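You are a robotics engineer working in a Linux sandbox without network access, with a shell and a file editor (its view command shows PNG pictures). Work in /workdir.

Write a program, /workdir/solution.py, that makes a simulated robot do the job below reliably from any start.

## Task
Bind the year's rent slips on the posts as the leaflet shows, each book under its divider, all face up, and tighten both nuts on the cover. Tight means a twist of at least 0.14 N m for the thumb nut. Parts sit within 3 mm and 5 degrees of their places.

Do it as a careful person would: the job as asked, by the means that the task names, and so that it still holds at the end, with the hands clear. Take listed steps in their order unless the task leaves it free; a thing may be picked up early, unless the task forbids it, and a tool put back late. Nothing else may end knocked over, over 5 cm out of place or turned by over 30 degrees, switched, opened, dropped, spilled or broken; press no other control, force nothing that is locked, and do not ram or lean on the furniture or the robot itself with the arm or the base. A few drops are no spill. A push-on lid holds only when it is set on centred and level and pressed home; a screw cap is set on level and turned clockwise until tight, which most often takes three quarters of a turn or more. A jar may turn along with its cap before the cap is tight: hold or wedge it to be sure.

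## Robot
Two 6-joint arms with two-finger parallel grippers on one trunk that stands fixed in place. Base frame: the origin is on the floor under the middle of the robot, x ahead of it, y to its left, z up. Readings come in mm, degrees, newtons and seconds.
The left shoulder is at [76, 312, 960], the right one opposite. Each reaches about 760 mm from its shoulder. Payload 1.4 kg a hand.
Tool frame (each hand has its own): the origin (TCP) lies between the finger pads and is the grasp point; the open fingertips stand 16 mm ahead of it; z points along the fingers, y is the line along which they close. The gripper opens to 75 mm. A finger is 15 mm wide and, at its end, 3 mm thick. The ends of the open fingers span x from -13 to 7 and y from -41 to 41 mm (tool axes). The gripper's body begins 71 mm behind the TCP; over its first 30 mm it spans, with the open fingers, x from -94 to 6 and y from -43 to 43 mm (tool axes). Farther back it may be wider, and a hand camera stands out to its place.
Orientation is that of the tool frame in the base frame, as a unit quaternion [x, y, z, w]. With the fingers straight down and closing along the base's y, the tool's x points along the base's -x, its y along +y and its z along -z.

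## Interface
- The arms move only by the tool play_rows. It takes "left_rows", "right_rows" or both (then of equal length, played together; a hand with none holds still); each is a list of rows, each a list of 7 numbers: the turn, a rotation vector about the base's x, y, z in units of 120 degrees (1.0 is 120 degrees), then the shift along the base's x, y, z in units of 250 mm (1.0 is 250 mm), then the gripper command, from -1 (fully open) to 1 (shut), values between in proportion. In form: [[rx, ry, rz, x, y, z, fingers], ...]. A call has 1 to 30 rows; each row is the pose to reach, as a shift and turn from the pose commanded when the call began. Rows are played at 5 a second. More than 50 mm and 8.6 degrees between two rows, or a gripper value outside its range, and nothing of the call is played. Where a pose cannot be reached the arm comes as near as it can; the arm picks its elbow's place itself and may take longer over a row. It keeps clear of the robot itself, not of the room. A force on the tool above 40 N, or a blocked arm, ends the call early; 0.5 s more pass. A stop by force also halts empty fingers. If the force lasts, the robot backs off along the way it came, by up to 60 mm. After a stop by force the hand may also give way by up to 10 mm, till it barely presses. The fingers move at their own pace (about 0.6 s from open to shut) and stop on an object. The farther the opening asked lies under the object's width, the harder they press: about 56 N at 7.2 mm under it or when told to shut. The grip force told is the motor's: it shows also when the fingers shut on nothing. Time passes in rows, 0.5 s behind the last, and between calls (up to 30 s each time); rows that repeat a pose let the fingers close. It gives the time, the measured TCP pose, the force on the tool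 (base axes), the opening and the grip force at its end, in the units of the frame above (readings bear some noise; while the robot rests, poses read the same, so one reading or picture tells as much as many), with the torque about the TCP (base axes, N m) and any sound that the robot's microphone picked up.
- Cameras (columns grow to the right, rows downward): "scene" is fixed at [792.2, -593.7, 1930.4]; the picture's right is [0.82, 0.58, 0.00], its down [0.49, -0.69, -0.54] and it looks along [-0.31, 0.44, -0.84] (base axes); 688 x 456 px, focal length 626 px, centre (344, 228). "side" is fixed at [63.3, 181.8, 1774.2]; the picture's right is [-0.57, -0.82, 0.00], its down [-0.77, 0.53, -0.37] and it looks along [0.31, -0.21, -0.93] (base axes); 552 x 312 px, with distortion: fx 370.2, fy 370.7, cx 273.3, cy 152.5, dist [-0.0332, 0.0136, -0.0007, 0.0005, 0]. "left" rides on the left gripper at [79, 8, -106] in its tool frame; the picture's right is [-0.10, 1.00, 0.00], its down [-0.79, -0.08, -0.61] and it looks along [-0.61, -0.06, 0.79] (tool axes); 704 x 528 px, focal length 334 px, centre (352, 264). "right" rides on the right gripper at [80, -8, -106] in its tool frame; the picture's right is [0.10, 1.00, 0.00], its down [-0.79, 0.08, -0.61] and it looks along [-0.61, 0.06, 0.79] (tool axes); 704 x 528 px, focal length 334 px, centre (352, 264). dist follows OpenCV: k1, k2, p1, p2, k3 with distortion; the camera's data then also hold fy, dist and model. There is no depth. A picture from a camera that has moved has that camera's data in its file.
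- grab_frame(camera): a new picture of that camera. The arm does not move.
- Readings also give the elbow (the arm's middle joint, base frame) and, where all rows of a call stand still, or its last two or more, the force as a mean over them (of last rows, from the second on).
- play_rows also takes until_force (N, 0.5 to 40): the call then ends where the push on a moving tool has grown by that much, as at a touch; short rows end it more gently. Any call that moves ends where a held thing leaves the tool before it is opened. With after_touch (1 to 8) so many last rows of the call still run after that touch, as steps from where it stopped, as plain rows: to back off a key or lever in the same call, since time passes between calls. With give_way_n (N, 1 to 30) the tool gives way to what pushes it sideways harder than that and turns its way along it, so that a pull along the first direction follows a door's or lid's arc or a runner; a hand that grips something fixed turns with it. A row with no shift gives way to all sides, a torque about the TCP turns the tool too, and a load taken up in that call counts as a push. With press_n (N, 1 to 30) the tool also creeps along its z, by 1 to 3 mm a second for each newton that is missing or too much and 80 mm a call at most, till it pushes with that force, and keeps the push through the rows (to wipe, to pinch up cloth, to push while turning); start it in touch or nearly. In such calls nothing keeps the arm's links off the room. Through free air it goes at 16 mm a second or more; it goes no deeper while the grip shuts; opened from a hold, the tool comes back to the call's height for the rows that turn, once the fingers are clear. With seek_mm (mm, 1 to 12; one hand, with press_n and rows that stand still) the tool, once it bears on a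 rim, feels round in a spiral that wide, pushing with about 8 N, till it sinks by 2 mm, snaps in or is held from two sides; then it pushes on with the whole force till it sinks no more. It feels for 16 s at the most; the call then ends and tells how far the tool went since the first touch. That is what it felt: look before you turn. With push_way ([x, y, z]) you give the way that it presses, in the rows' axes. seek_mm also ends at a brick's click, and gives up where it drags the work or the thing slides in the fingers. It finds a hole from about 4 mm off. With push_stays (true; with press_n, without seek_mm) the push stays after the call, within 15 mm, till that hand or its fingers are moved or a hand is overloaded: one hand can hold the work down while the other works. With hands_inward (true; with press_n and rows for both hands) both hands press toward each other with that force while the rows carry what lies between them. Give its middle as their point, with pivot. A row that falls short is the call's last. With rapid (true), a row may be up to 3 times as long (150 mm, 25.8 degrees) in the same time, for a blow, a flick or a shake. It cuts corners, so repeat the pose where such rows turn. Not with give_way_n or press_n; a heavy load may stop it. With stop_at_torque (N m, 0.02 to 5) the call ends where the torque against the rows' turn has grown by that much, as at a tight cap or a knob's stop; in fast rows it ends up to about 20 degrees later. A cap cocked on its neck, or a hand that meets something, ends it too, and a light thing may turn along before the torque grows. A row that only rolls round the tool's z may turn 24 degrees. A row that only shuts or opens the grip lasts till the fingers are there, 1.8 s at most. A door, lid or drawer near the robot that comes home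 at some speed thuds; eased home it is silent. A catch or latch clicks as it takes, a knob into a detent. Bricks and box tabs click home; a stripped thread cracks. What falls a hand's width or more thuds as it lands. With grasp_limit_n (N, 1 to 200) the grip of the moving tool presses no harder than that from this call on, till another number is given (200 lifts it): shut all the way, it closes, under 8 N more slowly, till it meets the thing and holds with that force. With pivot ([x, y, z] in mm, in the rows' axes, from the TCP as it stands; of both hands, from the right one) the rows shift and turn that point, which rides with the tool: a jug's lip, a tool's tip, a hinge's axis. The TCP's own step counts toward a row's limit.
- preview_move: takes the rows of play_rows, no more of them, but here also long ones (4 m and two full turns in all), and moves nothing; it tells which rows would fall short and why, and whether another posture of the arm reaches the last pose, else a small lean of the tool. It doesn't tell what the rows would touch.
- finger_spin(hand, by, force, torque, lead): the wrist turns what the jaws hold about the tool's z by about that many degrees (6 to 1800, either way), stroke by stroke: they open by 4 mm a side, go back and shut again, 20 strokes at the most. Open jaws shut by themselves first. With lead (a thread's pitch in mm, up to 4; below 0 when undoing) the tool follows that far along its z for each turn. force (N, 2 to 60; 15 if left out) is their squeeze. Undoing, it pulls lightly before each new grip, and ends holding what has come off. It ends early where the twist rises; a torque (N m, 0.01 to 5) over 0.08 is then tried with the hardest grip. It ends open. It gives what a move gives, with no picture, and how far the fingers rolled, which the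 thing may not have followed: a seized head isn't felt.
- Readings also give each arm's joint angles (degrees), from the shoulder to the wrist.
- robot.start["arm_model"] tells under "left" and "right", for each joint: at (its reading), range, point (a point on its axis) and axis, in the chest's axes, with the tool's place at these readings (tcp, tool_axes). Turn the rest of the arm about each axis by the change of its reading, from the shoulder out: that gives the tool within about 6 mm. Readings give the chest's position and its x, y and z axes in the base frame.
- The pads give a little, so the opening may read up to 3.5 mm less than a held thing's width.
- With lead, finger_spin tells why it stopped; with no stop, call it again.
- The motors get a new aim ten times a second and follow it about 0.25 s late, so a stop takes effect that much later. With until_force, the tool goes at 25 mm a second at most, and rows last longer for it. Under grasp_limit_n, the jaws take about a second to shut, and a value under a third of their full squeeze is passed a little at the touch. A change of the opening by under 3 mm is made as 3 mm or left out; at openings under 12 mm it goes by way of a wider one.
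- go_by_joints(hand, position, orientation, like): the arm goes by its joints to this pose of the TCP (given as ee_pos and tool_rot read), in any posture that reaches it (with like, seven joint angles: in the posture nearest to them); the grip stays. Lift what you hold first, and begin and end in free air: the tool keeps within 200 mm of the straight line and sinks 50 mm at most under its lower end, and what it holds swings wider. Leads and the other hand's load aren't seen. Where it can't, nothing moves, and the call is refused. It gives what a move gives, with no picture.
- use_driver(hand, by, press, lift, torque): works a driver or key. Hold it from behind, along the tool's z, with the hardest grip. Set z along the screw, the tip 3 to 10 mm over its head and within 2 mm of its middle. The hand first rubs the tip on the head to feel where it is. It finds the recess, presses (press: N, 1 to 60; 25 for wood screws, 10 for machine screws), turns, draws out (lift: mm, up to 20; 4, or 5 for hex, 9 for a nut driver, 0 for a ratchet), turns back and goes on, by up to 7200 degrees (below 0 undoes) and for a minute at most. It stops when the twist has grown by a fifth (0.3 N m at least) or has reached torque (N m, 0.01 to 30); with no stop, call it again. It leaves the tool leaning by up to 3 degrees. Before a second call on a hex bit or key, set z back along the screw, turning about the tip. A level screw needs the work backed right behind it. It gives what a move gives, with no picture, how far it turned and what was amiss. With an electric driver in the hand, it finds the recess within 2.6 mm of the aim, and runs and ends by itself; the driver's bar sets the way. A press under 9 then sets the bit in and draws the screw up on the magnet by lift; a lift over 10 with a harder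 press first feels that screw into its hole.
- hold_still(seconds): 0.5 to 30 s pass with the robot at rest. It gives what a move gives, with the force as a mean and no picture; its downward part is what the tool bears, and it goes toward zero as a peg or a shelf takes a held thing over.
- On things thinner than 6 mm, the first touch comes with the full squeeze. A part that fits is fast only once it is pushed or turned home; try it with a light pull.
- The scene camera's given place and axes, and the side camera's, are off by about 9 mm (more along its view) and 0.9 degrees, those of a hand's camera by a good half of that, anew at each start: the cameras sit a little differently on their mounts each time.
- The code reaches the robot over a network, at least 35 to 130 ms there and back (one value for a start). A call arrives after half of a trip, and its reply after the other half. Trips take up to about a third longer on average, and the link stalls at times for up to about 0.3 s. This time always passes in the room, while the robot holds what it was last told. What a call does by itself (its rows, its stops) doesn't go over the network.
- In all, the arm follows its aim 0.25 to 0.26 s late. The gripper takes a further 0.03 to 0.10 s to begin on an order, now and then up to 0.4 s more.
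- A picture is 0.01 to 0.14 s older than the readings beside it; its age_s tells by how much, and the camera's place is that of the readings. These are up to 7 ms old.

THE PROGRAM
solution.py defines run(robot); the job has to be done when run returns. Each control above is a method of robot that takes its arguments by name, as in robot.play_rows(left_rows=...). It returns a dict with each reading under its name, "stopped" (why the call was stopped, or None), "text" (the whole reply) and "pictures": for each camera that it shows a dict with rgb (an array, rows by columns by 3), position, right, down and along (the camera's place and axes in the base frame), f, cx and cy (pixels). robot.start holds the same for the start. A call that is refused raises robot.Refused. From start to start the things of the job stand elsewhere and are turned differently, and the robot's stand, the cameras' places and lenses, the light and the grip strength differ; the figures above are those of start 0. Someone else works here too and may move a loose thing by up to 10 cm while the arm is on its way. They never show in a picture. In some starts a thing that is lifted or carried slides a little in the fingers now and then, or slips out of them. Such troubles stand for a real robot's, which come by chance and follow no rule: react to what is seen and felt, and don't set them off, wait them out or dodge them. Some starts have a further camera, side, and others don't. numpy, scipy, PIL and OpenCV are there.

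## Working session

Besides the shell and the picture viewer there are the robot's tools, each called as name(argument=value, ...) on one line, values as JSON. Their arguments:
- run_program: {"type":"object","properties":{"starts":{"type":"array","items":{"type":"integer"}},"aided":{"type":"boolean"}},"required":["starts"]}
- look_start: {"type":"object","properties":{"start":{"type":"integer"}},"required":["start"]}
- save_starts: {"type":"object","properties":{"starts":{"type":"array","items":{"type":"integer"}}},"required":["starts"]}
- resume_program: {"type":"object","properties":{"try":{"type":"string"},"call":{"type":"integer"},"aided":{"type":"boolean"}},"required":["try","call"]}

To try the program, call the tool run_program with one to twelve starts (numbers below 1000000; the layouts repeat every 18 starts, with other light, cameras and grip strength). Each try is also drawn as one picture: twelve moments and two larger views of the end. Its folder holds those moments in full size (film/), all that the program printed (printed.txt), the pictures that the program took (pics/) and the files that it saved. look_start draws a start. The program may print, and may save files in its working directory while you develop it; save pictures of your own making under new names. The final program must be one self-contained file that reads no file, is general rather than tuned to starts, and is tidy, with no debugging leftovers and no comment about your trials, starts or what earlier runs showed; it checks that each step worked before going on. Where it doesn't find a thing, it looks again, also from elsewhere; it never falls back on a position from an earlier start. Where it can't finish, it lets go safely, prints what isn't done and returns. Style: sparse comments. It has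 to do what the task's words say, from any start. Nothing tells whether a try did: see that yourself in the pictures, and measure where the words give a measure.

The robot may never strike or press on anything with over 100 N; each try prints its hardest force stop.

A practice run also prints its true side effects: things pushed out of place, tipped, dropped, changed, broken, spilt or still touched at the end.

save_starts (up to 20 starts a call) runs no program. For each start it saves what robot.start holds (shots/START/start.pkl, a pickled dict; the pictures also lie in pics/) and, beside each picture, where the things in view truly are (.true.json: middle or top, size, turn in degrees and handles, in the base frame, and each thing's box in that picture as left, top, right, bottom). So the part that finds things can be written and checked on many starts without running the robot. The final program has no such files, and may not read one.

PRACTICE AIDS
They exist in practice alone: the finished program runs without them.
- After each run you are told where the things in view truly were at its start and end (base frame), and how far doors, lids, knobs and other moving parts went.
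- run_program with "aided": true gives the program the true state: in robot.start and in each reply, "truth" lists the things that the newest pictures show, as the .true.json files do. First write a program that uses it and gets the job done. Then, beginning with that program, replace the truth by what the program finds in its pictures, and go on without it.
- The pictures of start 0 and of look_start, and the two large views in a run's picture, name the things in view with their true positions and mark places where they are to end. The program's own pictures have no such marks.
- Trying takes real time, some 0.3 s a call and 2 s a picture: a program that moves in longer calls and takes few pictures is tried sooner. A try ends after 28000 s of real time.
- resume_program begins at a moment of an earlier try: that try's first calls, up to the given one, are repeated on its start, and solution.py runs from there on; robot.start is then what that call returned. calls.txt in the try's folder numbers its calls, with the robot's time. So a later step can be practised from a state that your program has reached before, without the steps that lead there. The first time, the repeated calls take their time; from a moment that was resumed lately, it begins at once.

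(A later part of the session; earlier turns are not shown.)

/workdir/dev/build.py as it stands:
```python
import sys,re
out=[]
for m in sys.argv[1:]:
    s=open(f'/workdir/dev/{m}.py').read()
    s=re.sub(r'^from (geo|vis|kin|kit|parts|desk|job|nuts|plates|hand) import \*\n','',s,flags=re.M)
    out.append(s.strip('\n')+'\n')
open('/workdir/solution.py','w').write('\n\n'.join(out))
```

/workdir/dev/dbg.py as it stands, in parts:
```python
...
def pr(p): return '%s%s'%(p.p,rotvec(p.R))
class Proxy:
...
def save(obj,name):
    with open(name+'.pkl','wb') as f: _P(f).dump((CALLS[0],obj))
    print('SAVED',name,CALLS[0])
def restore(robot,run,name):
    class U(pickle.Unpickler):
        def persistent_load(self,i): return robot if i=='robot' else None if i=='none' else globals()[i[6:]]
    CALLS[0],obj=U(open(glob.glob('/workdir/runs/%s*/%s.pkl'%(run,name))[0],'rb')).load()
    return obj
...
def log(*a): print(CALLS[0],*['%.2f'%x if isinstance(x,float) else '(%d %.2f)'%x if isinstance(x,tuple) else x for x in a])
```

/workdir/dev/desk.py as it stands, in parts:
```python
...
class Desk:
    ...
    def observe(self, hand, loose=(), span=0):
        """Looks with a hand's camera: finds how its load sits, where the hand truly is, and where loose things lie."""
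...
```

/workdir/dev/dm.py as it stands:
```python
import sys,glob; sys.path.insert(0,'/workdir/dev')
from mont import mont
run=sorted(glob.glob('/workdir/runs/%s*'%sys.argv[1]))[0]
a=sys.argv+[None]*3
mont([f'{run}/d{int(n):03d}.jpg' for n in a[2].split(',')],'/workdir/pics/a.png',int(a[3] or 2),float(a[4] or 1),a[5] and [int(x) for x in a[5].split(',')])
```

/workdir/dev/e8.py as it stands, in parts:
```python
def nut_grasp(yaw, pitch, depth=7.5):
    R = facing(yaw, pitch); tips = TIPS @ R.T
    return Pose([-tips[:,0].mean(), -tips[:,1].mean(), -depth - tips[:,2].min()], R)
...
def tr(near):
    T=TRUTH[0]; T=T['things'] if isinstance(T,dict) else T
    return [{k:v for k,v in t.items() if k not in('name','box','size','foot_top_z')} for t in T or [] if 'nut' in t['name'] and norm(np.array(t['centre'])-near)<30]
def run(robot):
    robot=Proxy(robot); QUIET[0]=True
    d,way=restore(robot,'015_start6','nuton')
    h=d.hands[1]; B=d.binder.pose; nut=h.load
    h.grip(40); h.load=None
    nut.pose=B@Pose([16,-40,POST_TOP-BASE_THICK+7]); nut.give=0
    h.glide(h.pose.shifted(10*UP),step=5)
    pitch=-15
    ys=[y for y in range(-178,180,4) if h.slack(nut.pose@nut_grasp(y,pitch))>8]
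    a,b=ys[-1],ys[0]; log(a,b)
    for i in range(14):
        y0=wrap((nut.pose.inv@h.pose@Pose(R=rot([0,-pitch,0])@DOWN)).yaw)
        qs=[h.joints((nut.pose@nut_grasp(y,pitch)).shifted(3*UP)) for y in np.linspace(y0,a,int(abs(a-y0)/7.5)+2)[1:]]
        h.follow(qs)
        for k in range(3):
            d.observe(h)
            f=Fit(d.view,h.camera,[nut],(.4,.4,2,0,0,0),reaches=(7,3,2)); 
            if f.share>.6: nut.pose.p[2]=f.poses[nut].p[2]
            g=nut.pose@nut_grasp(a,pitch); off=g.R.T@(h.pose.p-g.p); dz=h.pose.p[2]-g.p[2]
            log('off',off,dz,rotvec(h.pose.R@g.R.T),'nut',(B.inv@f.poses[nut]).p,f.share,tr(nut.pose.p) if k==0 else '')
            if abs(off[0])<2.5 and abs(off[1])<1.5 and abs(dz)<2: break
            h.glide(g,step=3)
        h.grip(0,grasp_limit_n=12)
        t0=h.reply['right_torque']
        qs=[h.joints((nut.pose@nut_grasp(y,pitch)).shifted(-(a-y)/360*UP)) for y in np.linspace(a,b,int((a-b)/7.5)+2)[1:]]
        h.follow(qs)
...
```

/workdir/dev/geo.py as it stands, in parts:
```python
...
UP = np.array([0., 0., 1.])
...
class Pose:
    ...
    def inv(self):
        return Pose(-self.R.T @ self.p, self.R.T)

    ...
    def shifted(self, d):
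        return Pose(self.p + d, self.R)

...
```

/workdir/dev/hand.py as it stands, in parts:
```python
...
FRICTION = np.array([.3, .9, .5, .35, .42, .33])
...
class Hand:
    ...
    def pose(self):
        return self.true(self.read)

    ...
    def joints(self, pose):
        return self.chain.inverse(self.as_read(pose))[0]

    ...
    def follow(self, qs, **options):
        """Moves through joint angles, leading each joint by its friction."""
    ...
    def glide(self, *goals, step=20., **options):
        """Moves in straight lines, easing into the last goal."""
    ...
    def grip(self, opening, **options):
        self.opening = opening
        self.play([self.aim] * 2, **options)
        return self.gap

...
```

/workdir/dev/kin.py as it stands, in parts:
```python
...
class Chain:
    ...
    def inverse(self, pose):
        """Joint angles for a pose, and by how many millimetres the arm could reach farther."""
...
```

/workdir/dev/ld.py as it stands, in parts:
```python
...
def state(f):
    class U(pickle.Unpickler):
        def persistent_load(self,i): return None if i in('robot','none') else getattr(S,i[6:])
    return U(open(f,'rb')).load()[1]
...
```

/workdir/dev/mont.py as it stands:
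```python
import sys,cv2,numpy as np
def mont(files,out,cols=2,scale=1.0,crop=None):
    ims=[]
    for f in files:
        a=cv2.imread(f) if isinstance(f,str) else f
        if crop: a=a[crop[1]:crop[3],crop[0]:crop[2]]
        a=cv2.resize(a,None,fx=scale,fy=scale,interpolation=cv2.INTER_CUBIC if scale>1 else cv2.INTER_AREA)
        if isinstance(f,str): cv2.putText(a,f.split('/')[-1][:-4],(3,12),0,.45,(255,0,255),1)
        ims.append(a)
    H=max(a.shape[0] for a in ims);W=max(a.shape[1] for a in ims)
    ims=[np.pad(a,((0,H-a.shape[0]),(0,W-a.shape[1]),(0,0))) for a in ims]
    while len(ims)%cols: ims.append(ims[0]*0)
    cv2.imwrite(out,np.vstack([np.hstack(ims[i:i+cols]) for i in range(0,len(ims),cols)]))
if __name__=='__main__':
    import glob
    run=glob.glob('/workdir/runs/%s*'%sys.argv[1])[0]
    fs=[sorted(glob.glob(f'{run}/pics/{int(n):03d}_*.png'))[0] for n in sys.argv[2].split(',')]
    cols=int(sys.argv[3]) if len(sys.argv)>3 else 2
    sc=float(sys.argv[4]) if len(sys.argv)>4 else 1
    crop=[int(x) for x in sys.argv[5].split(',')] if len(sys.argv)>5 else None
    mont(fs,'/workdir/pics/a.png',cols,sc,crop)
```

resume_program(try="015_start6", call=292, aided=true)

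```text
start 6: the program ran to its end; ended at 688 s after 156 calls; force stops 0; side effects: none; picture: runs/016_start6/film.png
truly, at the start (base frame, mm): yellow slip book middle [537.0, 175.0, 757.0], turned -88.0 degrees; yellow divider middle [321.0, -300.0, 754.0], turned -91.0 degrees; green slip book middle [321.0, 19.0, 757.0], turned -92.0 degrees; green divider middle [537.0, -300.0, 754.0], turned -88.0 degrees; blue slip book middle [321.0, -139.0, 757.0], turned -89.0 degrees; blue divider middle [429.0, 170.0, 754.0], turned -92.0 degrees; red slip book middle [429.0, -295.0, 757.0], turned -91.0 degrees; red divider middle [321.0, 170.0, 754.0], turned -89.0 degrees; binder cover middle [541.0, 10.0, 755.0], turned -90.0 degrees; thumb nut middle [377.0, -112.0, 751.0], turned -21.0 degrees; thumb nut middle [560.0, -121.0, 751.0], turned -173.0 degrees; post binder middle [437.0, -60.0, 777.0], turned -90.0 degrees; binder work board middle [429.0, -60.0, 741.0], turned -90.0 degrees
truly, at the end (base frame, mm): yellow slip book middle [437.0, -59.0, 755.0], turned -91.0 degrees; yellow divider middle [437.0, -65.0, 760.0], turned -90.0 degrees; green slip book middle [437.0, -60.0, 766.0], turned -90.0 degrees; green divider middle [437.0, -65.0, 771.0], turned -90.0 degrees; blue slip book middle [437.0, -60.0, 777.0], turned -90.0 degrees; blue divider middle [437.0, -65.0, 782.0], turned -91.0 degrees; red slip book middle [437.0, -59.0, 788.0], turned -91.0 degrees; red divider middle [437.0, -64.0, 793.0], turned -91.0 degrees; binder cover middle [437.0, -60.0, 797.0], turned -90.0 degrees; thumb nut middle [377.0, -112.0, 751.0], turned -21.0 degrees; thumb nut middle [453.0, -100.0, 806.0], turned 171.0 degrees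; post binder middle [437.0, -60.0, 777.0], turned -90.0 degrees; binder work board middle [429.0, -60.0, 741.0], turned -90.0 degrees; rent binder leaflet middle [741.0, 21.0, 863.0], turned -99.0 degrees
[ 15.7 -39.7  60.4] 0.86 [{'centre': [453.0, -101.0, 806.0], 'yaw': -112.0, 'tilt': 0}]
408 off [ 0.3  4.   3.6] -3.56 [-0.9  0.8  0.4] nut [ 15.7 -39.7  60.2] 0.95 
410 off [ 0.4  3.4  3.4] -3.43 [-0.8  0.6 -0.1] nut [ 15.7 -39.8  60. ] 0.89 
   STOP stopped in row 30 (right hand): the held thing left the tool; the commanded pose is now the measured one time: 621.6
left_ee_pos: [260.1, 459.1, 950.6]
left_tool_rot: [-0.001, 1.0, 0.0, 0.001]
left_wrist_force: [0.1, -0.1, -0.4]
left_torque: [-0.02, 0.01, -0.02]
left_finger_gap: 75.0
left_gripper_force: 0.2
left_joint angles: [-33.2, 4.6, 0.0, 106.5, 68.8, 89.9, -33.0]
left_elbow: [94.0, 322.2, 1222.8]
413 gap 0.00 [-0.05, -0.01, -0.03] [-0.04, -0.05, 0.01] [0.6, -1.1, 1.2] 46.20 [ 0.  0.  0.  0.  0.  0.] 621.60 None
414 [ 6.5  5.6 -1.1][-1.5  0.8  0.1] [{'centre': [453.0, -100.0, 806.0], 'yaw': 177.0, 'tilt': 0}]
SAVED stroke10 415
417 off [-2.5 -2.8 -0.5] 1.10 [-0.6 -0.7  0.4] nut [ 15.7 -39.7  59.7] 0.89 [{'centre': [453.0, -100.0, 806.0], 'yaw': 177.0, 'tilt': 0}]
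419 off [-3.   2.   4.3] -3.42 [-1.   0.2  0.4] nut [ 15.6 -39.5  59.6] 0.86 
421 off [-2.5 -1.1  1.7] -1.01 [-0.8 -0.2  0.4] nut [ 15.7 -39.6  59.5] 0.91 
424 gap 20.10 [-0.05, 0.03, 0.01] [-0.05, -0.01, 0.14] [-3.6, -2.5, 0.5] 11.40 [ 0.1  0.7 -0.4  0.3 -0.3  1.1] 643.20 None
425 [ 8.   5.8 -0.8][-1.6  0.8  0.3] [{'centre': [453.0, -100.0, 806.0], 'yaw': 174.0, 'tilt': 0}]
SAVED stroke11 426
428 off [-2.7 -2.1  0.6] 0.14 [-0.7 -0.3  0.3] nut [ 15.6 -39.6  59.7] 0.89 [{'centre': [453.0, -100.0, 806.0], 'yaw': 174.0, 'tilt': 0}]
430 off [-2.2 -0.5  3.7] -3.00 [-0.7 -0.2  0.4] nut [ 15.7 -39.7  59.5] 0.81 
432 off [-2.6 -1.6  1.2] -0.53 [-0.6 -0.6  0.3] nut [ 15.7 -39.6  59.5] 0.88 
435 gap 20.10 [-0.06, -0.05, -0.01] [-0.02, -0.03, 0.16] [-2.9, -3.7, -0.3] 10.20 [-0.   0.7 -0.4  0.6 -0.2  1.2] 664.90 None
436 [ 8.1  5.9 -0.7][-1.6  0.8  0.3] [{'centre': [453.0, -100.0, 806.0], 'yaw': 173.0, 'tilt': 0}]
SAVED stroke12 437
439 off [-2.7 -1.1  0.7] 0.03 [-0.8 -0.1  0.1] nut [ 15.6 -39.6  59.4] 0.91 [{'centre': [453.0, -100.0, 806.0], 'yaw': 173.0, 'tilt': 0}]
441 off [-2.4 -1.1  3.2] -2.43 [-0.7 -0.2  0.3] nut [ 15.5 -39.5  59.3] 0.92 
443 off [-3.   1.1  3.5] -2.57 [-1.1 -0.2  0.3] nut [ 15.6 -39.4  60.6] 0.88 
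446 gap 19.90 [-0.08, -0.05, -0.07] [0.0, -0.11, 0.09] [-5.3, -3.4, 0.7] 9.80 [ 0.1  0.7 -0.2  0.3  0.2  1. ] 686.30 None
447 [ 8.6  5.3 -0.9][-1.5  0.8  0.3] [{'centre': [453.0, -100.0, 806.0], 'yaw': 171.0, 'tilt': 0}]
SAVED stroke13 448
```

```bash
cd /workdir; grep -v -e '^left' -e SAVED runs/016_start6/printed.txt | sed "s/'centre': //; s/'tilt'/t/; s/{'yaw'/y/" | cut -c1-170 | head -68; grep -c . runs/016_start6/calls.txt
```

```text
294 134 -78
296 off [-2.3  5.7  6.2] -5.35 [-1.   0.8  0.4] nut [ 15.9 -39.9  65.9] 0.97 [{[453.0, -101.0, 812.0], 'yaw': 179.0, t: 0}]
298 off [-1.9  5.2  4.1] -3.46 [-1.   0.7  0.4] nut [ 16.  -40.   65.8] 0.97 
300 off [-1.6  3.1  2.9] -2.40 [-0.7  0.5  0.4] nut [ 15.9 -39.9  65.7] 0.97 
303 gap 21.30 [-0.09, -0.02, 0.06] [-0.07, 0.01, 0.09] [-3.8, -2.4, 0.1] 14.80 [ 0.1  3.1 -4.9  5.  -0.6  0.5] 403.60 None
304 [ 8.4  6.6 -0.9][-1.3  0.7  0.3] [{[453.0, -101.0, 811.0], 'yaw': -32.0, t: 0}]
307 off [ 1.6  5.1  2.9] -3.25 [-1.4  1.  -0. ] nut [ 15.7 -39.8  65.5] 0.97 [{[453.0, -101.0, 811.0], 'yaw': -32.0, t: 0}]
309 off [ 2.6  6.8  7.9] -8.34 [-1.3  1.2  0.3] nut [ 15.9 -40.   65.5] 0.98 
311 off [ 1.6  4.2  7.3] -7.43 [-0.7  0.7  0.2] nut [ 15.7 -39.7  65.3] 0.95 
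314 gap 20.10 [0.05, -0.05, -0.01] [-0.14, 0.03, 0.06] [-3.0, -2.7, 1.3] 11.20 [ 0.2  2.5 -4.6  4.7 -1.3  0.7] 425.90 None
315 [ 8.8  6.  -0.7][-1.5  0.7  0.2] [{[452.0, -101.0, 811.0], 'yaw': 123.0, t: 0}]
318 off [ 0.4  4.8  3.7] -3.69 [-0.8  0.8  0.3] nut [ 15.7 -39.7  65. ] 0.95 [{[453.0, -101.0, 811.0], 'yaw': 123.0, t: 0}]
320 off [ 0.9  2.9  3.9] -3.95 [-0.6  0.4 -0.1] nut [ 15.7 -39.7  64.7] 0.95 
322 off [ 0.7  4.   3. ] -3.08 [-0.7  0.8  0.2] nut [ 15.7 -39.8  64.6] 0.98 
325 gap 21.10 [-0.01, -0.04, 0.05] [0.0, 0.04, 0.05] [0.2, -1.2, -0.4] 11.30 [ 0.1  2.8 -4.9  5.3 -0.4  0.5] 446.80 None
326 [ 8.1  5.9 -0.8][-1.4  0.9  0.2] [{[453.0, -101.0, 810.0], 'yaw': -90.0, t: 0}]
329 off [ 0.9  4.   3.9] -3.98 [-1.1  1.1  0.2] nut [ 15.7 -39.8  64.4] 0.97 [{[453.0, -101.0, 810.0], 'yaw': -90.0, t: 0}]
331 off [ 1.5  6.7  7.8] -7.97 [-1.2  1.3  0.4] nut [ 15.9 -40.   64.4] 0.95 
333 off [ 1.6  4.7  7.2] -7.32 [-1.   0.7  0. ] nut [ 15.7 -39.7  64.2] 0.98 
336 gap 21.30 [0.01, -0.03, -0.04] [-0.04, -0.06, 0.07] [-4.6, -3.3, -0.2] 13.60 [ 0.   2.5 -4.4  4.6 -0.9  0.7] 468.20 None
337 [ 8.6  6.3 -0.4][-1.4  0.7  0.2] [{[453.0, -101.0, 809.0], 'yaw': 60.0, t: 0}]
340 off [ 1.2  5.1  3.5] -3.74 [-1.3  1.   0.4] nut [ 15.7 -39.7  63.9] 0.94 [{[453.0, -101.0, 809.0], 'yaw': 60.0, t: 0}]
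342 off [ 2.2  7.2  7. ] -7.32 [-1.4  1.1  0.4] nut [ 15.8 -39.9  63.8] 1.00 
344 off [ 2.1  4.8  6.8] -7.14 [-1.   0.7 -0.1] nut [ 15.8 -39.8  63.7] 0.95 
347 gap 20.10 [0.06, -0.05, -0.02] [-0.11, -0.03, 0.05] [-0.7, -1.8, 0.2] 11.10 [ 0.1  2.8 -5.1  5.4 -1.   0.8] 491.00 None
348 [ 8.9  5.9 -0.7][-1.5  0.8  0.2] [{[452.0, -101.0, 809.0], 'yaw': -146.0, t: 0}]
351 off [ 0.6  5.2  3.6] -3.66 [-1.2  1.1  0.4] nut [ 15.7 -39.7  63.4] 0.95 [{[453.0, -101.0, 809.0], 'yaw': -146.0, t: 0}]
353 off [ 1.6  6.3  7. ] -7.13 [-1.1  1.1  0.3] nut [ 15.7 -39.8  63.2] 0.94 
355 off [ 1.9  3.3  4.9] -5.26 [-0.8  0.3 -0. ] nut [ 15.7 -39.8  63. ] 0.92 
358 gap 21.10 [0.05, -0.06, -0.02] [-0.05, 0.02, 0.06] [-3.9, -2.6, 0.4] 11.40 [ 0.2  2.5 -4.7  5.  -0.6  0.5] 512.50 None
359 [ 8.8  6.  -1. ][-1.4  0.7  0.3] [{[452.0, -101.0, 808.0], 'yaw': 1.0, t: 0}]
362 off [ 0.1  5.2  3.3] -3.24 [-1.1  1.   0.2] nut [ 15.5 -39.5  62.5] 0.97 [{[453.0, -101.0, 808.0], 'yaw': 1.0, t: 0}]
364 off [ 1.3  3.3  3.6] -3.81 [-0.8  0.6  0.6] nut [ 15.9 -39.9  62.4] 0.94 
366 off [ 1.8  2.3  4.2] -4.55 [-0.7  0.3  0.2] nut [ 15.9 -39.9  62.4] 0.95 
369 gap 21.30 [0.06, -0.1, 0.01] [-0.06, -0.02, 0.07] [2.9, 1.9, -0.2] 15.50 [ 0.1  2.5 -4.4  4.9 -0.9  0.5] 534.00 None
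370 [ 8.   5.9 -1.1][-1.5  0.8  0.3] [{[453.0, -101.0, 808.0], 'yaw': 152.0, t: 0}]
373 off [ 0.7  4.5  3.4] -3.50 [-1.1  1.   0.1] nut [ 15.6 -39.6  62. ] 0.97 [{[453.0, -101.0, 808.0], 'yaw': 152.0, t: 0}]
375 off [ 1.7  4.5  5.1] -5.35 [-0.9  0.7  0.2] nut [ 15.8 -39.9  61.9] 0.95 
377 off [ 1.4  3.2  4.7] -4.87 [-0.6  0.5 -0.2] nut [ 15.7 -39.7  61.7] 0.97 
380 gap 19.90 [-0.05, -0.07, -0.06] [-0.08, 0.05, 0.1] [-3.6, -2.5, 0.4] 15.80 [-0.   2.9 -5.1  5.1 -0.8  0.9] 555.30 None
381 [ 9.4  6.3 -1.5][-1.7  0.9  0.3] [{[452.0, -101.0, 808.0], 'yaw': -56.0, t: 1}]
384 off [ 0.7  6.1  3. ] -3.06 [-0.9  0.7  0.2] nut [ 15.7 -39.8  61.5] 0.89 [{[453.0, -101.0, 807.0], 'yaw': -55.0, t: 0}]
386 off [ 1.1  5.8  4.7] -4.77 [-0.9  0.9  0.2] nut [ 15.7 -39.9  61.3] 0.94 
388 off [ 1.2  3.4  3.9] -4.09 [-0.6  0.4  0.1] nut [ 15.6 -39.7  61.1] 0.94 
391 gap 21.10 [0.02, 0.02, 0.05] [-0.03, 0.01, 0.08] [-4.2, -3.9, 0.4] 12.10 [ 0.1  2.5 -4.2  4.4 -0.9  0.5] 576.50 None
392 [ 8.8  5.8 -1. ][-1.5  0.7  0. ] [{[452.0, -101.0, 807.0], 'yaw': 91.0, t: 0}]
395 off [ 1.6  5.1  3.2] -3.48 [-1.1  1.   0.4] nut [ 15.8 -39.9  61. ] 0.88 [{[453.0, -101.0, 806.0], 'yaw': 91.0, t: 0}]
397 off [ 1.4  5.   4. ] -4.24 [-0.9  0.8  0.2] nut [ 15.8 -39.9  60.8] 0.88 
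399 off [-1.2  2.4  4.6] -4.09 [-0.8  0.3  0.1] nut [ 15.7 -39.7  60.6] 0.84 
402 gap 21.10 [0.01, -0.01, 0.01] [-0.07, -0.03, 0.08] [-5.3, -4.8, 1.8] 10.50 [ 0.2  2.6 -4.4  4.4 -1.6  0.6] 598.80 None
403 [ 8.9  5.4 -0.6][-1.6  0.6  0.3] [{[453.0, -101.0, 806.0], 'yaw': -112.0, t: 0}]
406 off [-0.4  5.   3.8] -3.58 [-1.1  1.1  0.2] nut [ 15.7 -39.7  60.4] 0.86 [{[453.0, -101.0, 806.0], 'yaw': -112.0, t: 0}]
408 off [ 0.3  4.   3.6] -3.56 [-0.9  0.8  0.4] nut [ 15.7 -39.7  60.2] 0.95 
410 off [ 0.4  3.4  3.4] -3.43 [-0.8  0.6 -0.1] nut [ 15.7 -39.8  60. ] 0.89 
   STOP stopped in row 30 (right hand): the held thing left the tool; the commanded pose is now the measured one time: 621.6
413 gap 0.00 [-0.05, -0.01, -0.03] [-0.04, -0.05, 0.01] [0.6, -1.1, 1.2] 46.20 [ 0.  0.  0.  0.  0.  0.] 621.60 None
414 [ 6.5  5.6 -1.1][-1.5  0.8  0.1] [{[453.0, -100.0, 806.0], 'yaw': 177.0, t: 0}]
417 off [-2.5 -2.8 -0.5] 1.10 [-0.6 -0.7  0.4] nut [ 15.7 -39.7  59.7] 0.89 [{[453.0, -100.0, 806.0], 'yaw': 177.0, t: 0}]
419 off [-3.   2.   4.3] -3.42 [-1.   0.2  0.4] nut [ 15.6 -39.5  59.6] 0.86 
421 off [-2.5 -1.1  1.7] -1.01 [-0.8 -0.2  0.4] nut [ 15.7 -39.6  59.5] 0.91 
424 gap 20.10 [-0.05, 0.03, 0.01] [-0.05, -0.01, 0.14] [-3.6, -2.5, 0.5] 11.40 [ 0.1  0.7 -0.4  0.3 -0.3  1.1] 643.20 None
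425 [ 8.   5.8 -0.8][-1.6  0.8  0.3] [{[453.0, -100.0, 806.0], 'yaw': 174.0, t: 0}]
428 off [-2.7 -2.1  0.6] 0.14 [-0.7 -0.3  0.3] nut [ 15.6 -39.6  59.7] 0.89 [{[453.0, -100.0, 806.0], 'yaw': 174.0, t: 0}]
430 off [-2.2 -0.5  3.7] -3.00 [-0.7 -0.2  0.4] nut [ 15.7 -39.7  59.5] 0.81 
432 off [-2.6 -1.6  1.2] -0.53 [-0.6 -0.6  0.3] nut [ 15.7 -39.6  59.5] 0.88 
435 gap 20.10 [-0.06, -0.05, -0.01] [-0.02, -0.03, 0.16] [-2.9, -3.7, -0.3] 10.20 [-0.   0.7 -0.4  0.6 -0.2  1.2] 664.90 None
436 [ 8.1  5.9 -0.7][-1.6  0.8  0.3] [{[453.0, -100.0, 806.0], 'yaw': 173.0, t: 0}]
439 off [-2.7 -1.1  0.7] 0.03 [-0.8 -0.1  0.1] nut [ 15.6 -39.6  59.4] 0.91 [{[453.0, -100.0, 806.0], 'yaw': 173.0, t: 0}]
448
```

```bash
cd /workdir; cat > dev/t16.py <<'E'
from ld import *
for run in sys.argv[1:]:
  last={}
  for st in sorted(glob.glob('/workdir/runs/%s*/state*.pkl'%run)):
    d=state(st); h=d.working
    if h is None: continue
    q=h.q; e=h.chain.inverse(h.aim)[0]-q
    ex=e-np.clip(e,-FRICTION*1.2,FRICTION*1.2)
    print(st[-7:-4],h.name[0],np.round(q),np.round(e,1),'*'*int(np.abs(ex).max()*4))
E
python3 dev/t16.py 012 | awk 'NR%4==0'; python3 dev/t16.py 015 | head -9
```

```text
009 l [ 37.  50.  51.  80.  90. -53.] [ 0.2  1.  -0.8  0.6  0.3 -0.4] 
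018 l [-7. 58. 64. 60. 78. 85.] [ 0.3 -1.3  0.   0.2  0.1  0. ] 
026 l [  25.   41.   88.   48.   78.  116.] [ 0.2  0.7  0.2 -0.2  0.1  0.5] 
037 l [ 59.  60.  48.  50.  73. -28.] [ 0.1  1.1  0.1 -0.2 -0.3 -0.4] 
046 l [ 29.  39.  81.  50.  66. -58.] [-0.4 -1.4  1.  -0.6 -0.5 -0.7] *
056 l [ 29.  46.  88.  35.  66. -58.] [ 0.1  1.   0.2 -0.4  0.2  0. ] 
065 l [  18.   27.  132.   20.   72.  106.] [ 0.2  0.8  0.4 -0.7 -0.2  0.3] 
074 l [  23.   40.   90.   46.   73.  114.] [ 0.1  0.7  0.3 -0.5  0.1  0.3] 
086 r [ 10.  49.  67.  55.  62. -82.] [ 0.   1.1 -0.2  0.1 -0.6 -0.6] 
095 r [ 40.  45.  72.  43.  75. -50.] [ 0.3 -1.4  0.5 -0.5  0.5  0.5] *
104 r [ 41.  49.  79.  30.  71. -47.] [ 0.2  0.6  0.5 -0.5  0.3  0.3] 
113 r [ 44.  27. 124.   6.  72. -45.] [-0.2  0.6  0.6 -0.8 -0.4  0.2] *
122 r [ 41.  45.  76.  36.  71. -48.] [ 0.3  0.7  0.4 -0.6  0.4  0.5] 
131 r [ 41.  47.  78.  32.  71. -47.] [ 0.1  1.8  1.8 -2.5  0.2 -0.1] ********
142 l [-11.  36.  97.  55.  74.  76.] [ 0.4  0.8  0.4 -0.5 -0.4  0.7] *
151 l [  23.   38.   89.   48.   73.  115.] [ 0.4  0.5 -0.5 -0.6  0.5  0.7] *
159 l [  23.   42.   92.   42.   73.  114.] [ 0.2  1.8  0.8 -2.   0.3  0.5] ******
168 l [  23.   37.   87.   52.   73.  114.] [-0.  -1.  -0.4  0.3  0.3  0.2] 
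178 r [ 12.  29. 113.  27.  67. -78.] [-0.2 -1.1 -0.8  0.6  0.1  0.1] 
186 r [ 41.  46.  76.  35.  72. -47.] [ 0.3  0.6  0.5 -0.8  0.3  0.3] *
196 l [-14.  23. 133.  30.  73.  77.] [ 0.1  0.4  0.6 -0.8 -0.5  0.3] *
205 l [  23.   35.   94.   46.   72.  115.] [ 0.1  0.8 -0.4 -0.6  0.1  0.5] 
214 l [  23.   40.   91.   45.   73.  114.] [ 0.2  0.9  0.2 -0.3  0.3  0.4] 
223 l [  11.   61.   51.   68.   73.  101.] [ 0.   1.2 -0.3  0.1 -0.4 -0.2] 
232 l [  23.   39.   88.   50.   72.  114.] [ 0.2 -0.8 -0.2 -0.  -0.1  0.5] 
240 l [  23.   42.   87.   48.   73.  114.] [ 0.2  0.7  0.4 -0.7  0.3  0.6] *
249 l [  22.   43.   87.   48.   72.  114.] [ 0.2  1.5  0.8 -1.2  0.2  0.3] ***
258 l [  23.   43.   87.   48.   72.  114.] [ 0.1  0.7  0.4 -0.4  0.4  0.2] 
267 l [  22.   43.   87.   49.   72.  114.] [ 0.2  1.   0.2 -0.3  0.3  0.5] 
005 r [ 37.  53.  45.  82.  89. -52.] [ 0.3  1.1 -0.7  0.3  0.3 -0.6] 
013 l [ 10.  57.  63.  56.  65. -75.] [ 0.2  0.6  0.4 -0.4 -0.4  0.1] 
022 l [ 40.  55.  59.  52.  70. -46.] [ 0.3  0.5  0.7 -1.   0.4  0.3] **
031 l [ 40.  55.  59.  52.  70. -46.] [ 0.2  0.6  0.5 -0.7  0.2  0.2] *
040 l [ 40.  56.  60.  50.  70. -46.] [ 0.2  0.7  0.5 -0.7  0.3  0.2] *
052 r [  7.  15. 136.  28.  85. -81.] [ 0.   0.6  0.5 -0.7  0.2  0.3] *
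061 r [ 36.  47.  73.  57.  85. -54.] [ 0.2  0.7  0.6 -0.6  0.5  0.4] 
070 r [ 36.  48.  74.  53.  85. -53.] [ 0.2 -0.8 -0.3  0.1  0.2  0.1] 
081 r [ 52.  40.  94.  37.  83. -35.] [-0.4  0.7  0.8 -0.9 -0.8  0.2] *
090 r [ 34.  44.  78.  52.  81. -55.] [ 0.2  0.7  0.4 -0.3  0.3  0.3] 
101 r [ 34.  42.  73.  59.  81. -55.] [ 0.3 -1.2 -0.6  0.4  0.3  0.3] 
110 r [  4.  54.  70.  55.  84. -88.] [ 0.2 -1.1 -0.7  0.4 -0.3  0.4] 
118 r [ 36.  47.  74.  54.  85. -54.] [ 0.3  1.2  0.7 -1.1  0.3  0.2] **
129 r [ 36.  45.  69.  63.  85. -54.] [ 0.3 -0.9 -1.2  0.8  0.3  0.3] **
138 r [ 36.  23. 122.  32.  85. -54.] [-0.2 -1.  -0.7  0.4 -0.4 -0. ] 
146 r [ 35.  49.  72.  57.  84. -54.] [ 0.2  0.7  0.3 -0.4  0.4  0.4] 
157 l [ 13.  37. 103.  38.  65. -77.] [ 0.4  0.7  0.3 -0.2 -0.5 -0.4] 
166 l [ 40.  55.  60.  51.  70. -46.] [ 0.3  0.7  0.3 -0.5  0.4  0. ] 
175 l [ 40.  55.  61.  49.  70. -46.] [ 0.2  0.7  0.8 -0.8  0.4  0.1] *
185 r [  5.  33. 108.  38.  84. -84.] [-0.2  0.7  0.3 -0.4  0.6 -0.2] 
194 r [ 35.  48.  72.  57.  85. -54.] [ 0.2  0.4  0.6 -0.7  0.5  0.3] 
202 r [ 36.  49.  74.  54.  85. -54.] [ 0.2  1.7  2.  -3.1  0.3  0. ] **********
211 r [ 60.  53.  60.  43.  77. -28.] [ 0.1  0.8  0.8 -0.7 -0.3  0.3] *
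220 r [ 29.  34.  89.  43.  66. -58.] [-0.4 -1.   0.4 -0.4 -0.7 -0.3] 
228 r [ 29.  38.  93.  35.  67. -59.] [ 0.2  0.7  0.6 -0.7  0.3  0.4] *
237 r [  23.   67.   48.   57.   75.  115.] [-0.3  0.6  0.9 -0.8  0.6  0.4] *
246 r [  20.   35.   99.   39.   76.  111.] [ 0.2  0.6  0.4 -0.4  0.1  0.1] 
255 r [  20.   31.   96.   46.   76.  111.] [ 0.1 -1.1 -0.7  0.4  0.   0.1] 
258 r [ 24.  75.  18.  84.  89. -75.] [-0.3  2.8 -4.2  2.7 -0.2 -0.2] **************
260 r [ 25.  80.  18.  79.  89. -75.] [ 0.2  2.7 -4.   2.   0.6  0.2] *************
262 r [ 25.  83.  18.  77.  89. -75.] [ 0.1  2.4 -3.5  1.7  0.5  0.4] ***********
265 r [ 25.  83.  17.  78.  89. -75.] [ 0.   1.  -3.1  1.1  0.  -0. ] **********
268 r [ 25.  81.  21.  76.  89. -75.] [-0.   3.3 -7.   3.   0.   0. ] *************************
270 r [ 24.  84.  16.  79.  89. -75.] [ 0.1  0.8 -1.7  0.3  0.1 -0. ] ****
272 r [ 25.  79.  20.  80.  89. -75.] [-0.   1.2 -6.1  2.6  0.   0.1] **********************
274 r [ 32.  46.  69.  65.  88. -68.] [ 0.3 -1.4 -0.7 -0.3  0.1  0.5] *
276 r [ 33.  46.  75.  59.  89. -67.] [ 0.2  0.6 -0.6 -0.2  0.8  0.4] *
```

```bash
cd /workdir; python3 - <<'E'
s=open('dev/e8.py').read()
s=s[:s.index('def run(robot):')]
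open('dev/x.py','w').write(s)
open('dev/e9.py','w').write('''def run(robot):
    robot=Proxy(robot); QUIET[0]=True
    d=restore(robot,'016_start6','stroke13')
    h=d.hands[1]; B=d.binder.pose; nut=d.plates[-1]
    pitch=-15; np.set_printoptions(precision=2)
    def sweep_(y0,y1,dz=0): h.follow([h.joints((nut.pose@nut_grasp(y,pitch)).shifted(dz*UP)) for y in np.linspace(y0,y1,int(abs(y1-y0)/7.5)+2)[1:]])
    def rd(tag): log(tag,'gap',h.gap,np.array(h.reply['right_torque']),np.array(h.reply['right_wrist_force']),h.reply['right_gripper_force'],h.chain.inverse(h.aim)[0]-h.q,h.reply.get('sound') or '')
    y=-78
    for F in (0,5,15,20,25,30,40,60):
        sweep_(y,70,2); d.observe(h); h.glide(nut.pose@nut_grasp(60,pitch),step=3)
        if F: h.grip(0,grasp_limit_n=F)
        rd('F%d'%F)
        for a,b in ((60,45),(45,0)):
            sweep_(a,b); rd('   ')
        d.observe(h); log(tr(nut.pose.p),h.reply['text'][h.reply['text'].find('chest axes')+70:][:200])
        h.grip(40); y=0
        save(d,'F%d'%F)
''')
E
python3 dev/build.py geo kin vis parts hand desk plates dbg x e9
```

```text
(no output)
```

resume_program(try="016_start6", call=448, aided=true)

```text
start 6: the program ran to its end; ended at 777 s after 63 calls; force stops 0; side effects: none; picture: runs/017_start6/film.png
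truly, at the start (base frame, mm): yellow slip book middle [537.0, 175.0, 757.0], turned -88.0 degrees; yellow divider middle [321.0, -300.0, 754.0], turned -91.0 degrees; green slip book middle [321.0, 19.0, 757.0], turned -92.0 degrees; green divider middle [537.0, -300.0, 754.0], turned -88.0 degrees; blue slip book middle [321.0, -139.0, 757.0], turned -89.0 degrees; blue divider middle [429.0, 170.0, 754.0], turned -92.0 degrees; red slip book middle [429.0, -295.0, 757.0], turned -91.0 degrees; red divider middle [321.0, 170.0, 754.0], turned -89.0 degrees; binder cover middle [541.0, 10.0, 755.0], turned -90.0 degrees; thumb nut middle [377.0, -112.0, 751.0], turned -21.0 degrees; thumb nut middle [560.0, -121.0, 751.0], turned -173.0 degrees; post binder middle [437.0, -60.0, 777.0], turned -90.0 degrees; binder work board middle [429.0, -60.0, 741.0], turned -90.0 degrees
truly, at the end (base frame, mm): yellow slip book middle [437.0, -59.0, 755.0], turned -91.0 degrees; yellow divider middle [437.0, -65.0, 760.0], turned -90.0 degrees; green slip book middle [437.0, -60.0, 766.0], turned -90.0 degrees; green divider middle [437.0, -65.0, 771.0], turned -90.0 degrees; blue slip book middle [437.0, -60.0, 777.0], turned -91.0 degrees; blue divider middle [437.0, -65.0, 782.0], turned -91.0 degrees; red slip book middle [437.0, -59.0, 788.0], turned -91.0 degrees; red divider middle [437.0, -64.0, 793.0], turned -91.0 degrees; binder cover middle [437.0, -60.0, 797.0], turned -90.0 degrees; thumb nut middle [377.0, -112.0, 751.0], turned -21.0 degrees; thumb nut middle [453.0, -100.0, 806.0], turned 122.0 degrees; post binder middle [437.0, -60.0, 777.0], turned -90.0 degrees; binder work board middle [429.0, -60.0, 741.0], turned -90.0 degrees; rent binder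 leaflet middle [741.0, 21.0, 863.0], turned -99.0 degrees
0.6] 6.00 [ 0.  0.  0.  0.  0.  0.] 
462 [{'centre': [453.0, -100.0, 806.0], 'yaw': 171.0, 'tilt': 0}] d in row 7 (right hand): the held thing left the tool; the commanded pose is now the measured one
SAVED F5 463
467 F15 gap 19.90 [ 0.05  0.05  0.03] [ 2.4  1.9 -0.5] 15.50 [-0.22 -0.9  -0.13  0.4   0.17  0.12] 
468     gap 20.70 [ 0.03  0.04  0.21] [ 4.2  0.8  0.5] 17.60 [ 0.04 -1.09  0.3  -0.04  0.5   1.53] 
469     gap 20.70 [ 0.   -0.03  0.22] [-3.7 -2.   0.5] 15.80 [ 0.06  0.73 -0.94  1.59  0.37  1.32] 
470 [{'centre': [452.0, -100.0, 806.0], 'yaw': 170.0, 'tilt': 0}] 
SAVED F15 471
475 F20 gap 19.90 [-0.01 -0.03  0.04] [ 3.9  1.9  0.7] 17.30 [-0.27 -0.9  -0.08  0.35  0.1  -0.09] 
476     gap 20.70 [ 0.03  0.1   0.32] [ 2.1 -0.3 -0.9] 21.50 [ 0.05 -1.09  0.34 -0.1   0.74  1.88] 
477     gap 20.50 [ 0.05 -0.04  0.3 ] [ 0.  -1.1  0.4] 20.20 [ 0.16  0.69 -0.7   1.33  0.52  1.47] 
478 [{'centre': [452.0, -100.0, 806.0], 'yaw': 169.0, 'tilt': 0}] 
SAVED F20 479
483 F25 gap 19.90 [ 0.    0.13  0.01] [ 0.3  0.6  0. ] 21.60 [-0.21 -0.96 -0.03  0.22  0.26  0.16] 
484     gap 20.30 [ 0.01  0.02  0.34] [-0.9 -0.4 -0.1] 22.60 [ 0.26 -1.06  0.16  0.04  0.92  2.1 ] 
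485     gap 19.90 [ 0.07  0.    0.32] [-2.8 -2.2 -0.2] 20.70 [ 0.15  0.75 -1.08  2.19  0.61  2.1 ] 
486 [{'centre': [452.0, -100.0, 806.0], 'yaw': 163.0, 'tilt': 0}] 
SAVED F25 487
491 F30 gap 20.50 [ 0.02  0.03  0.01] [ 2.7  1.7  0.2] 27.40 [-0.25 -1.01  0.16  0.15  0.18  0.02] 
492     gap 19.80 [ 0.03  0.13  0.33] [ 5.   1.4  0.2] 28.80 [ 0.08 -0.93  0.04  0.2   0.7   2.  ] 
493     gap 19.80 [ 0.12 -0.1   0.12] [-2.5 -2.9  0. ] 29.40 [ 0.15  0.56 -0.66  1.48  0.32  0.65] 
494 [{'centre': [453.0, -100.0, 806.0], 'yaw': 155.0, 'tilt': 0}] 
SAVED F30 495
499 F40 gap 20.90 [ 0.   -0.01  0.03] [ 1.6  1.5 -0.7] 35.30 [-0.27 -0.91 -0.1   0.36  0.16  0.1 ] 
500     gap 19.80 [-0.05  0.17  0.1 ] [ 4.9  2.6 -0.7] 32.20 [ 0.16 -0.94 -0.01  0.26  0.59  0.53] 
501     gap 20.10 [ 0.08 -0.01  0.15] [-1.1 -1.8 -0.1] 35.00 [ 0.11  0.73 -0.96  1.65  0.21  0.57] 
502 [{'centre': [453.0, -100.0, 806.0], 'yaw': 150.0, 'tilt': 0}] 
SAVED F40 503
507 F60 gap 20.70 [-0.05 -0.04  0.05] [ 2.3  1.6 -0.9] 60.50 [-0.17 -1.22  0.54 -0.21  0.42  0.2 ] 
508     gap 19.90 [ 0.03  0.04  0.17] [ 6.3  2.5  0.2] 60.20 [ 0.19 -1.06  0.23  0.6   0.9   1.11] 
509     gap 19.80 [ 0.16 -0.03  0.96] [-0.5 -3.3 -0.2] 59.90 [ 0.03  0.85 -1.19  2.33  0.8   4.8 ] 
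510 [{'centre': [452.0, -100.0, 806.0], 'yaw': 122.0, 'tilt': 0}] 
SAVED F60 511
```

```bash
cd /workdir; head -14 runs/017_start6/printed.txt | cut -c1-200; python3 dev/dm.py 017 462,470,486,494,502,510 3 1.3 170,60,530,360
```

```text
451 F0 gap 40.10 [-0.02  0.04  0.02] [ 6.1  3.7 -0.6] 0.10 [-0.95 -1.85  1.65 -1.38 -0.2  -0.13] 
452     gap 40.10 [ 0.    0.05  0.05] [ 2.9  1.7 -0.4] 0.00 [-0.56 -1.95  2.02 -1.88 -0.1   0.15] 
453     gap 40.10 [ 0.03  0.03  0.07] [-1.7 -1.2  1.4] 0.10 [-0.03  0.04  0.96 -0.87  0.85  0.14] 
454 [{'centre': [453.0, -100.0, 806.0], 'yaw': 171.0, 'tilt': 0}] 
SAVED F0 455
459 F5 gap 20.10 [ 0.01  0.    0.02] [ 3.3  1.7  0.8] 6.70 [-0.81 -1.82  1.67 -1.06 -0.85 -0.13] 
460     gap 21.30 [-0.02 -0.02  0.12] [ 4.7  2.5  0. ] 7.20 [-0.37 -2.    2.12 -1.63 -0.09  1.07] 
   STOP stopped in row 7 (right hand): the held thing left the tool; the commanded pose is now the measured one time: 709.4
left_ee_pos: [260.1, 459.0, 950.5]
left_tool_rot: [-0.001, 1.0, 0.0, 0.001]
left_wrist_force: [-0.3, -0.3, -0.7]
left_torque: [-0.01, 0.0, -0.06]
left_finger_gap: 75.0
left_gripper_force: 0.0
```

View /workdir/pics/a.png

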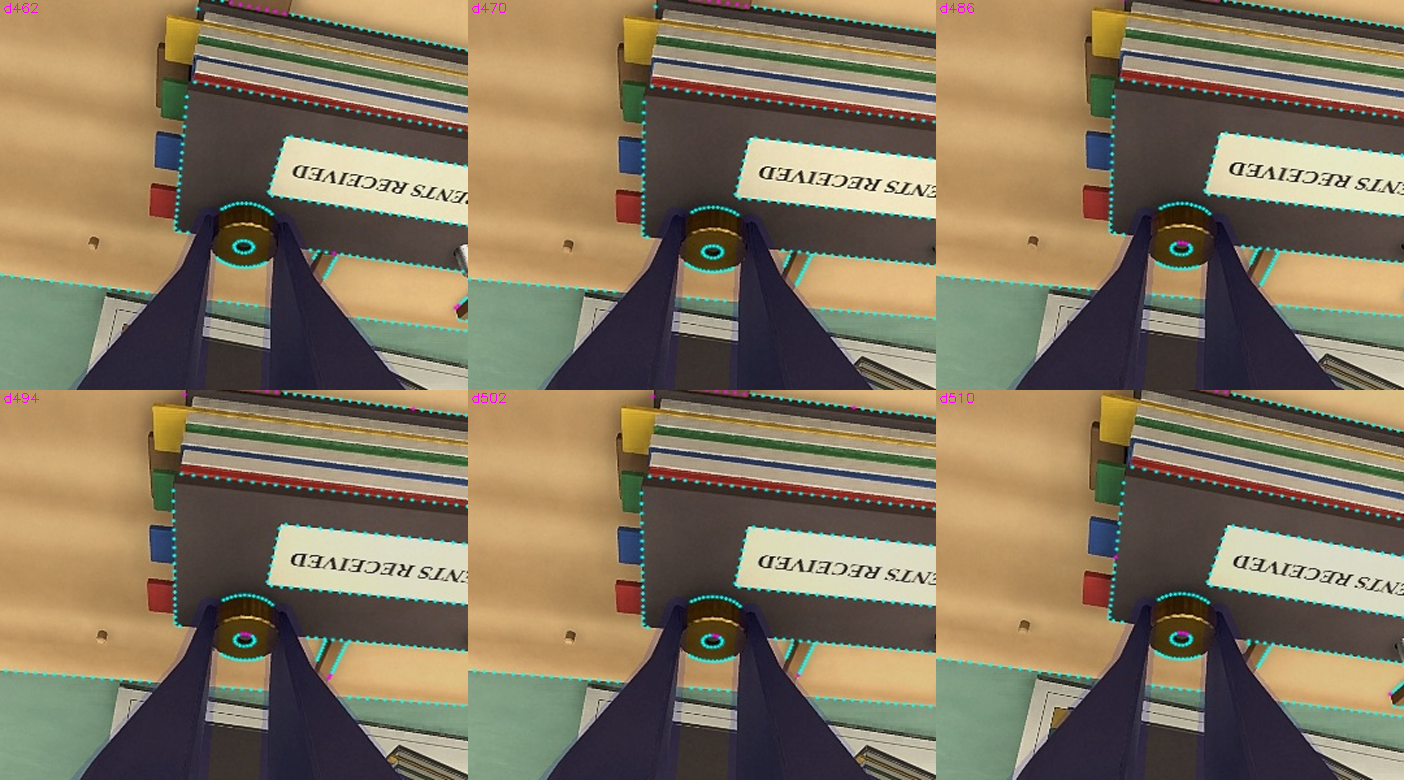

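```bash
cd /workdir; cat > dev/t17.py <<'E'
from ld import *
for run,st in (('012_start0',221),('012_start0',247),('012_start6',246)):
    d=state('/workdir/runs/%s/state%03d.pkl'%(run,st)); B=d.binder.pose
    print(run,st,pr(B),'board',pr(B.inv@d.board.pose),d.board.give)
    for r in d.rests:
        o=B.inv@r.pose; print('   ',o.p+[8,0,0],round(o.yaw,2),round(r.give,2))
    for p in d.stack:
        o=B.inv@p.pose; print('   ',p.name,o.p,round(o.yaw,2),round(p.give,2))
E
python3 dev/t17.py; grep -v see runs/012_start0/printed.txt | sed -n '/after8/,$p' | head -24
```

```text
012_start0 221 [ 437.89   17.36  751.  ][ 0.    0.    0.61] board [-8.34 -4.54 -6.  ][ 0.    0.   -0.01] 1.0
    [ 108.22  236.06    2.  ] 0.43 0.77
    [-107.71 -236.35    2.  ] 0.13 0.74
    [-108.42   79.25    2.  ] -0.01 0.67
    [ 107.4 -237.     2. ] -0.15 0.86
    [-109.01  -79.51    2.  ] 0.15 0.67
    [ -0.29 236.01   2.  ] -0.06 1.04
    [  -0.83 -236.7     2.  ] -0.2 0.67
    [-108.12  236.34    2.  ] 0.0 3.0
    yellow book [-0.87 -0.06  8.  ] -0.06 0.57
    yellow divider [ 0.55 -0.1  11.  ] 0.32 0.55
    green book [-0.02 -0.79 19.  ] -0.01 0.57
    green divider [-0.16  0.66 22.  ] -0.38 0.54
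    blue book [-1.1  -0.96 30.  ] -0.12 0.57
    blue divider [-0.53 -0.4  33.  ] 0.13 0.53
    red book [-0.78 -1.39 41.  ] 0.05 0.57
    red divider [-0.59  0.35 44.  ] -0.05 0.66
012_start0 247 [ 437.89   17.36  751.  ][ 0.    0.    0.61] board [-8.34 -4.54 -6.  ][ 0.    0.   -0.01] 1.0
    [ 108.22  236.06    2.  ] 0.43 0.77
    [-107.71 -236.35    2.  ] 0.13 0.74
    [-108.42   79.25    2.  ] -0.01 0.67
    [ 107.4 -237.     2. ] -0.15 0.86
    [-109.01  -79.51    2.  ] 0.15 0.67
    [ -0.29 236.01   2.  ] -0.06 1.04
    [  -0.83 -236.7     2.  ] -0.2 0.67
    [-107.18  236.21    2.  ] -0.87 1.13
    [ 110.75   71.22    2.  ] -0.13 1.17
    yellow book [-0.87 -0.06  8.  ] -0.06 0.57
    yellow divider [ 0.55 -0.1  11.  ] 0.32 0.55
    green book [-0.02 -0.79 19.  ] -0.01 0.57
    green divider [-0.16  0.66 22.  ] -0.38 0.54
    blue book [-1.1  -0.96 30.  ] -0.12 0.57
    blue divider [-0.53 -0.4  33.  ] 0.13 0.53
    red book [-0.78 -1.39 41.  ] 0.05 0.57
    red divider [-0.59  0.35 44.  ] -0.05 0.66
012_start6 246 [443.74 -50.12 751.  ][ 0.   0.  -0.3] board [-8.36 -0.35 -6.  ][ 0.    0.    0.07] 1.0
    [ 108.13  235.81    2.  ] 0.19 0.74
    [-108.87 -235.55    2.  ] -0.02 0.89
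    [-108.31   79.38    2.  ] -0.25 0.91
    [ 108.24 -235.57    2.  ] 0.15 0.88
    [-108.57  -79.01    2.  ] 0.06 0.96
    [ -0.06 235.76   2.  ] 0.15 0.7
    [  -0.37 -236.24    2.  ] -0.09 1.82
    [-109.19  235.58    2.  ] -0.01 1.58
    [ 112.55   70.2     2.  ] 0.02 1.25
    yellow book [ 0.39 -0.5   8.  ] -0.36 0.57
    yellow divider [-0.58 -0.53 11.  ] -0.06 0.48
    green book [-0.72 -0.47 19.  ] -0.05 0.45
    green divider [ 0.07 -0.17 22.  ] -0.05 0.46
    blue book [-0.43 -0.64 30.  ] -0.35 0.63
    blue divider [-0.3   0.55 33.  ] -0.13 0.63
    red book [-0.28 -0.64 41.  ] -0.14 0.46
    red divider [-0.42 -1.53 44.  ] 0.12 0.62
SAVED after8 221
221 cover left [ 0.   4.2  7.3][ 119.3 -119.3   15.7]
227 pick cover [ 0.   1.8 -0.3] (176 0.98)
234 z 5 [-1.4  0.9  3.6 -1.4  0.9  3.7] [ 0.1  0.1 -0. ]
236 z 5 [ 2.4 -0.9  4.3  2.4 -0.9  4.3] [-0.   1.1 -0. ]
238 z 5 [-2.   0.1  4.8 -1.8  0.1  4.9] [ 0.1 -0.4 -0.2]
240 z 5 [ 0.3 -0.5  4.1  0.4 -0.5  4.3] [ 0.1  0.3 -0.1]
242 z -6 [ 0.9 -1.2  1.   1.2 -1.2  0.9] [-0.1 -0.9 -0.2]
245 z 5 [-0.7  0.6  5.5 -1.1  0.6  5.7] [ 0.1  0.   0.3]
247 z 5 [ 0.1  0.2  4.  -0.2  0.2  4.3] [ 0.2  0.4  0.2]
249 z -6 [ 2.3 -0.8  0.8  2.1 -0.8  0.7] [-0.1 -0.   0.1]
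252 z 5 [-0.9  0.7  5.  -0.8  0.7  5.3] [ 0.2  0.1 -0.1]
254 z 5 [ 0.4  1.1  5.  -0.   1.1  5.1] [ 0.1  0.2  0.3]
256 z 5 [-0.6 -1.1  5.3 -0.4 -1.1  5.1] [-0.1 -0.  -0.1]
258 z 5 [-1.3 -0.6  4.2 -1.  -0.6  4.1] [-0.   0.  -0.2]
260 z 5 [ 0.9  0.2  4.   1.   0.2  4.1] [ 0.1  0.5 -0.1]
262 z -6 [ 1.6 -0.5  1.   1.9 -0.5  0.9] [-0.1 -0.7 -0.2]
265 z 5 [-0.9  2.1  4.6 -1.1  2.1  5. ] [ 0.3  0.2  0.2]
267 z 5 [-0.6 -0.5  6.2 -0.4 -0.5  6. ] [-0.1 -0.3 -0.2]
269 z -8 [ 1.6 -0.8  0.9  1.5 -0.8  0.8] [-0.1 -1.   0. ]
272 z 5 [-2.7  0.   4.8 -2.5  0.   5.3] [ 0.4  0.1 -0.1]
```

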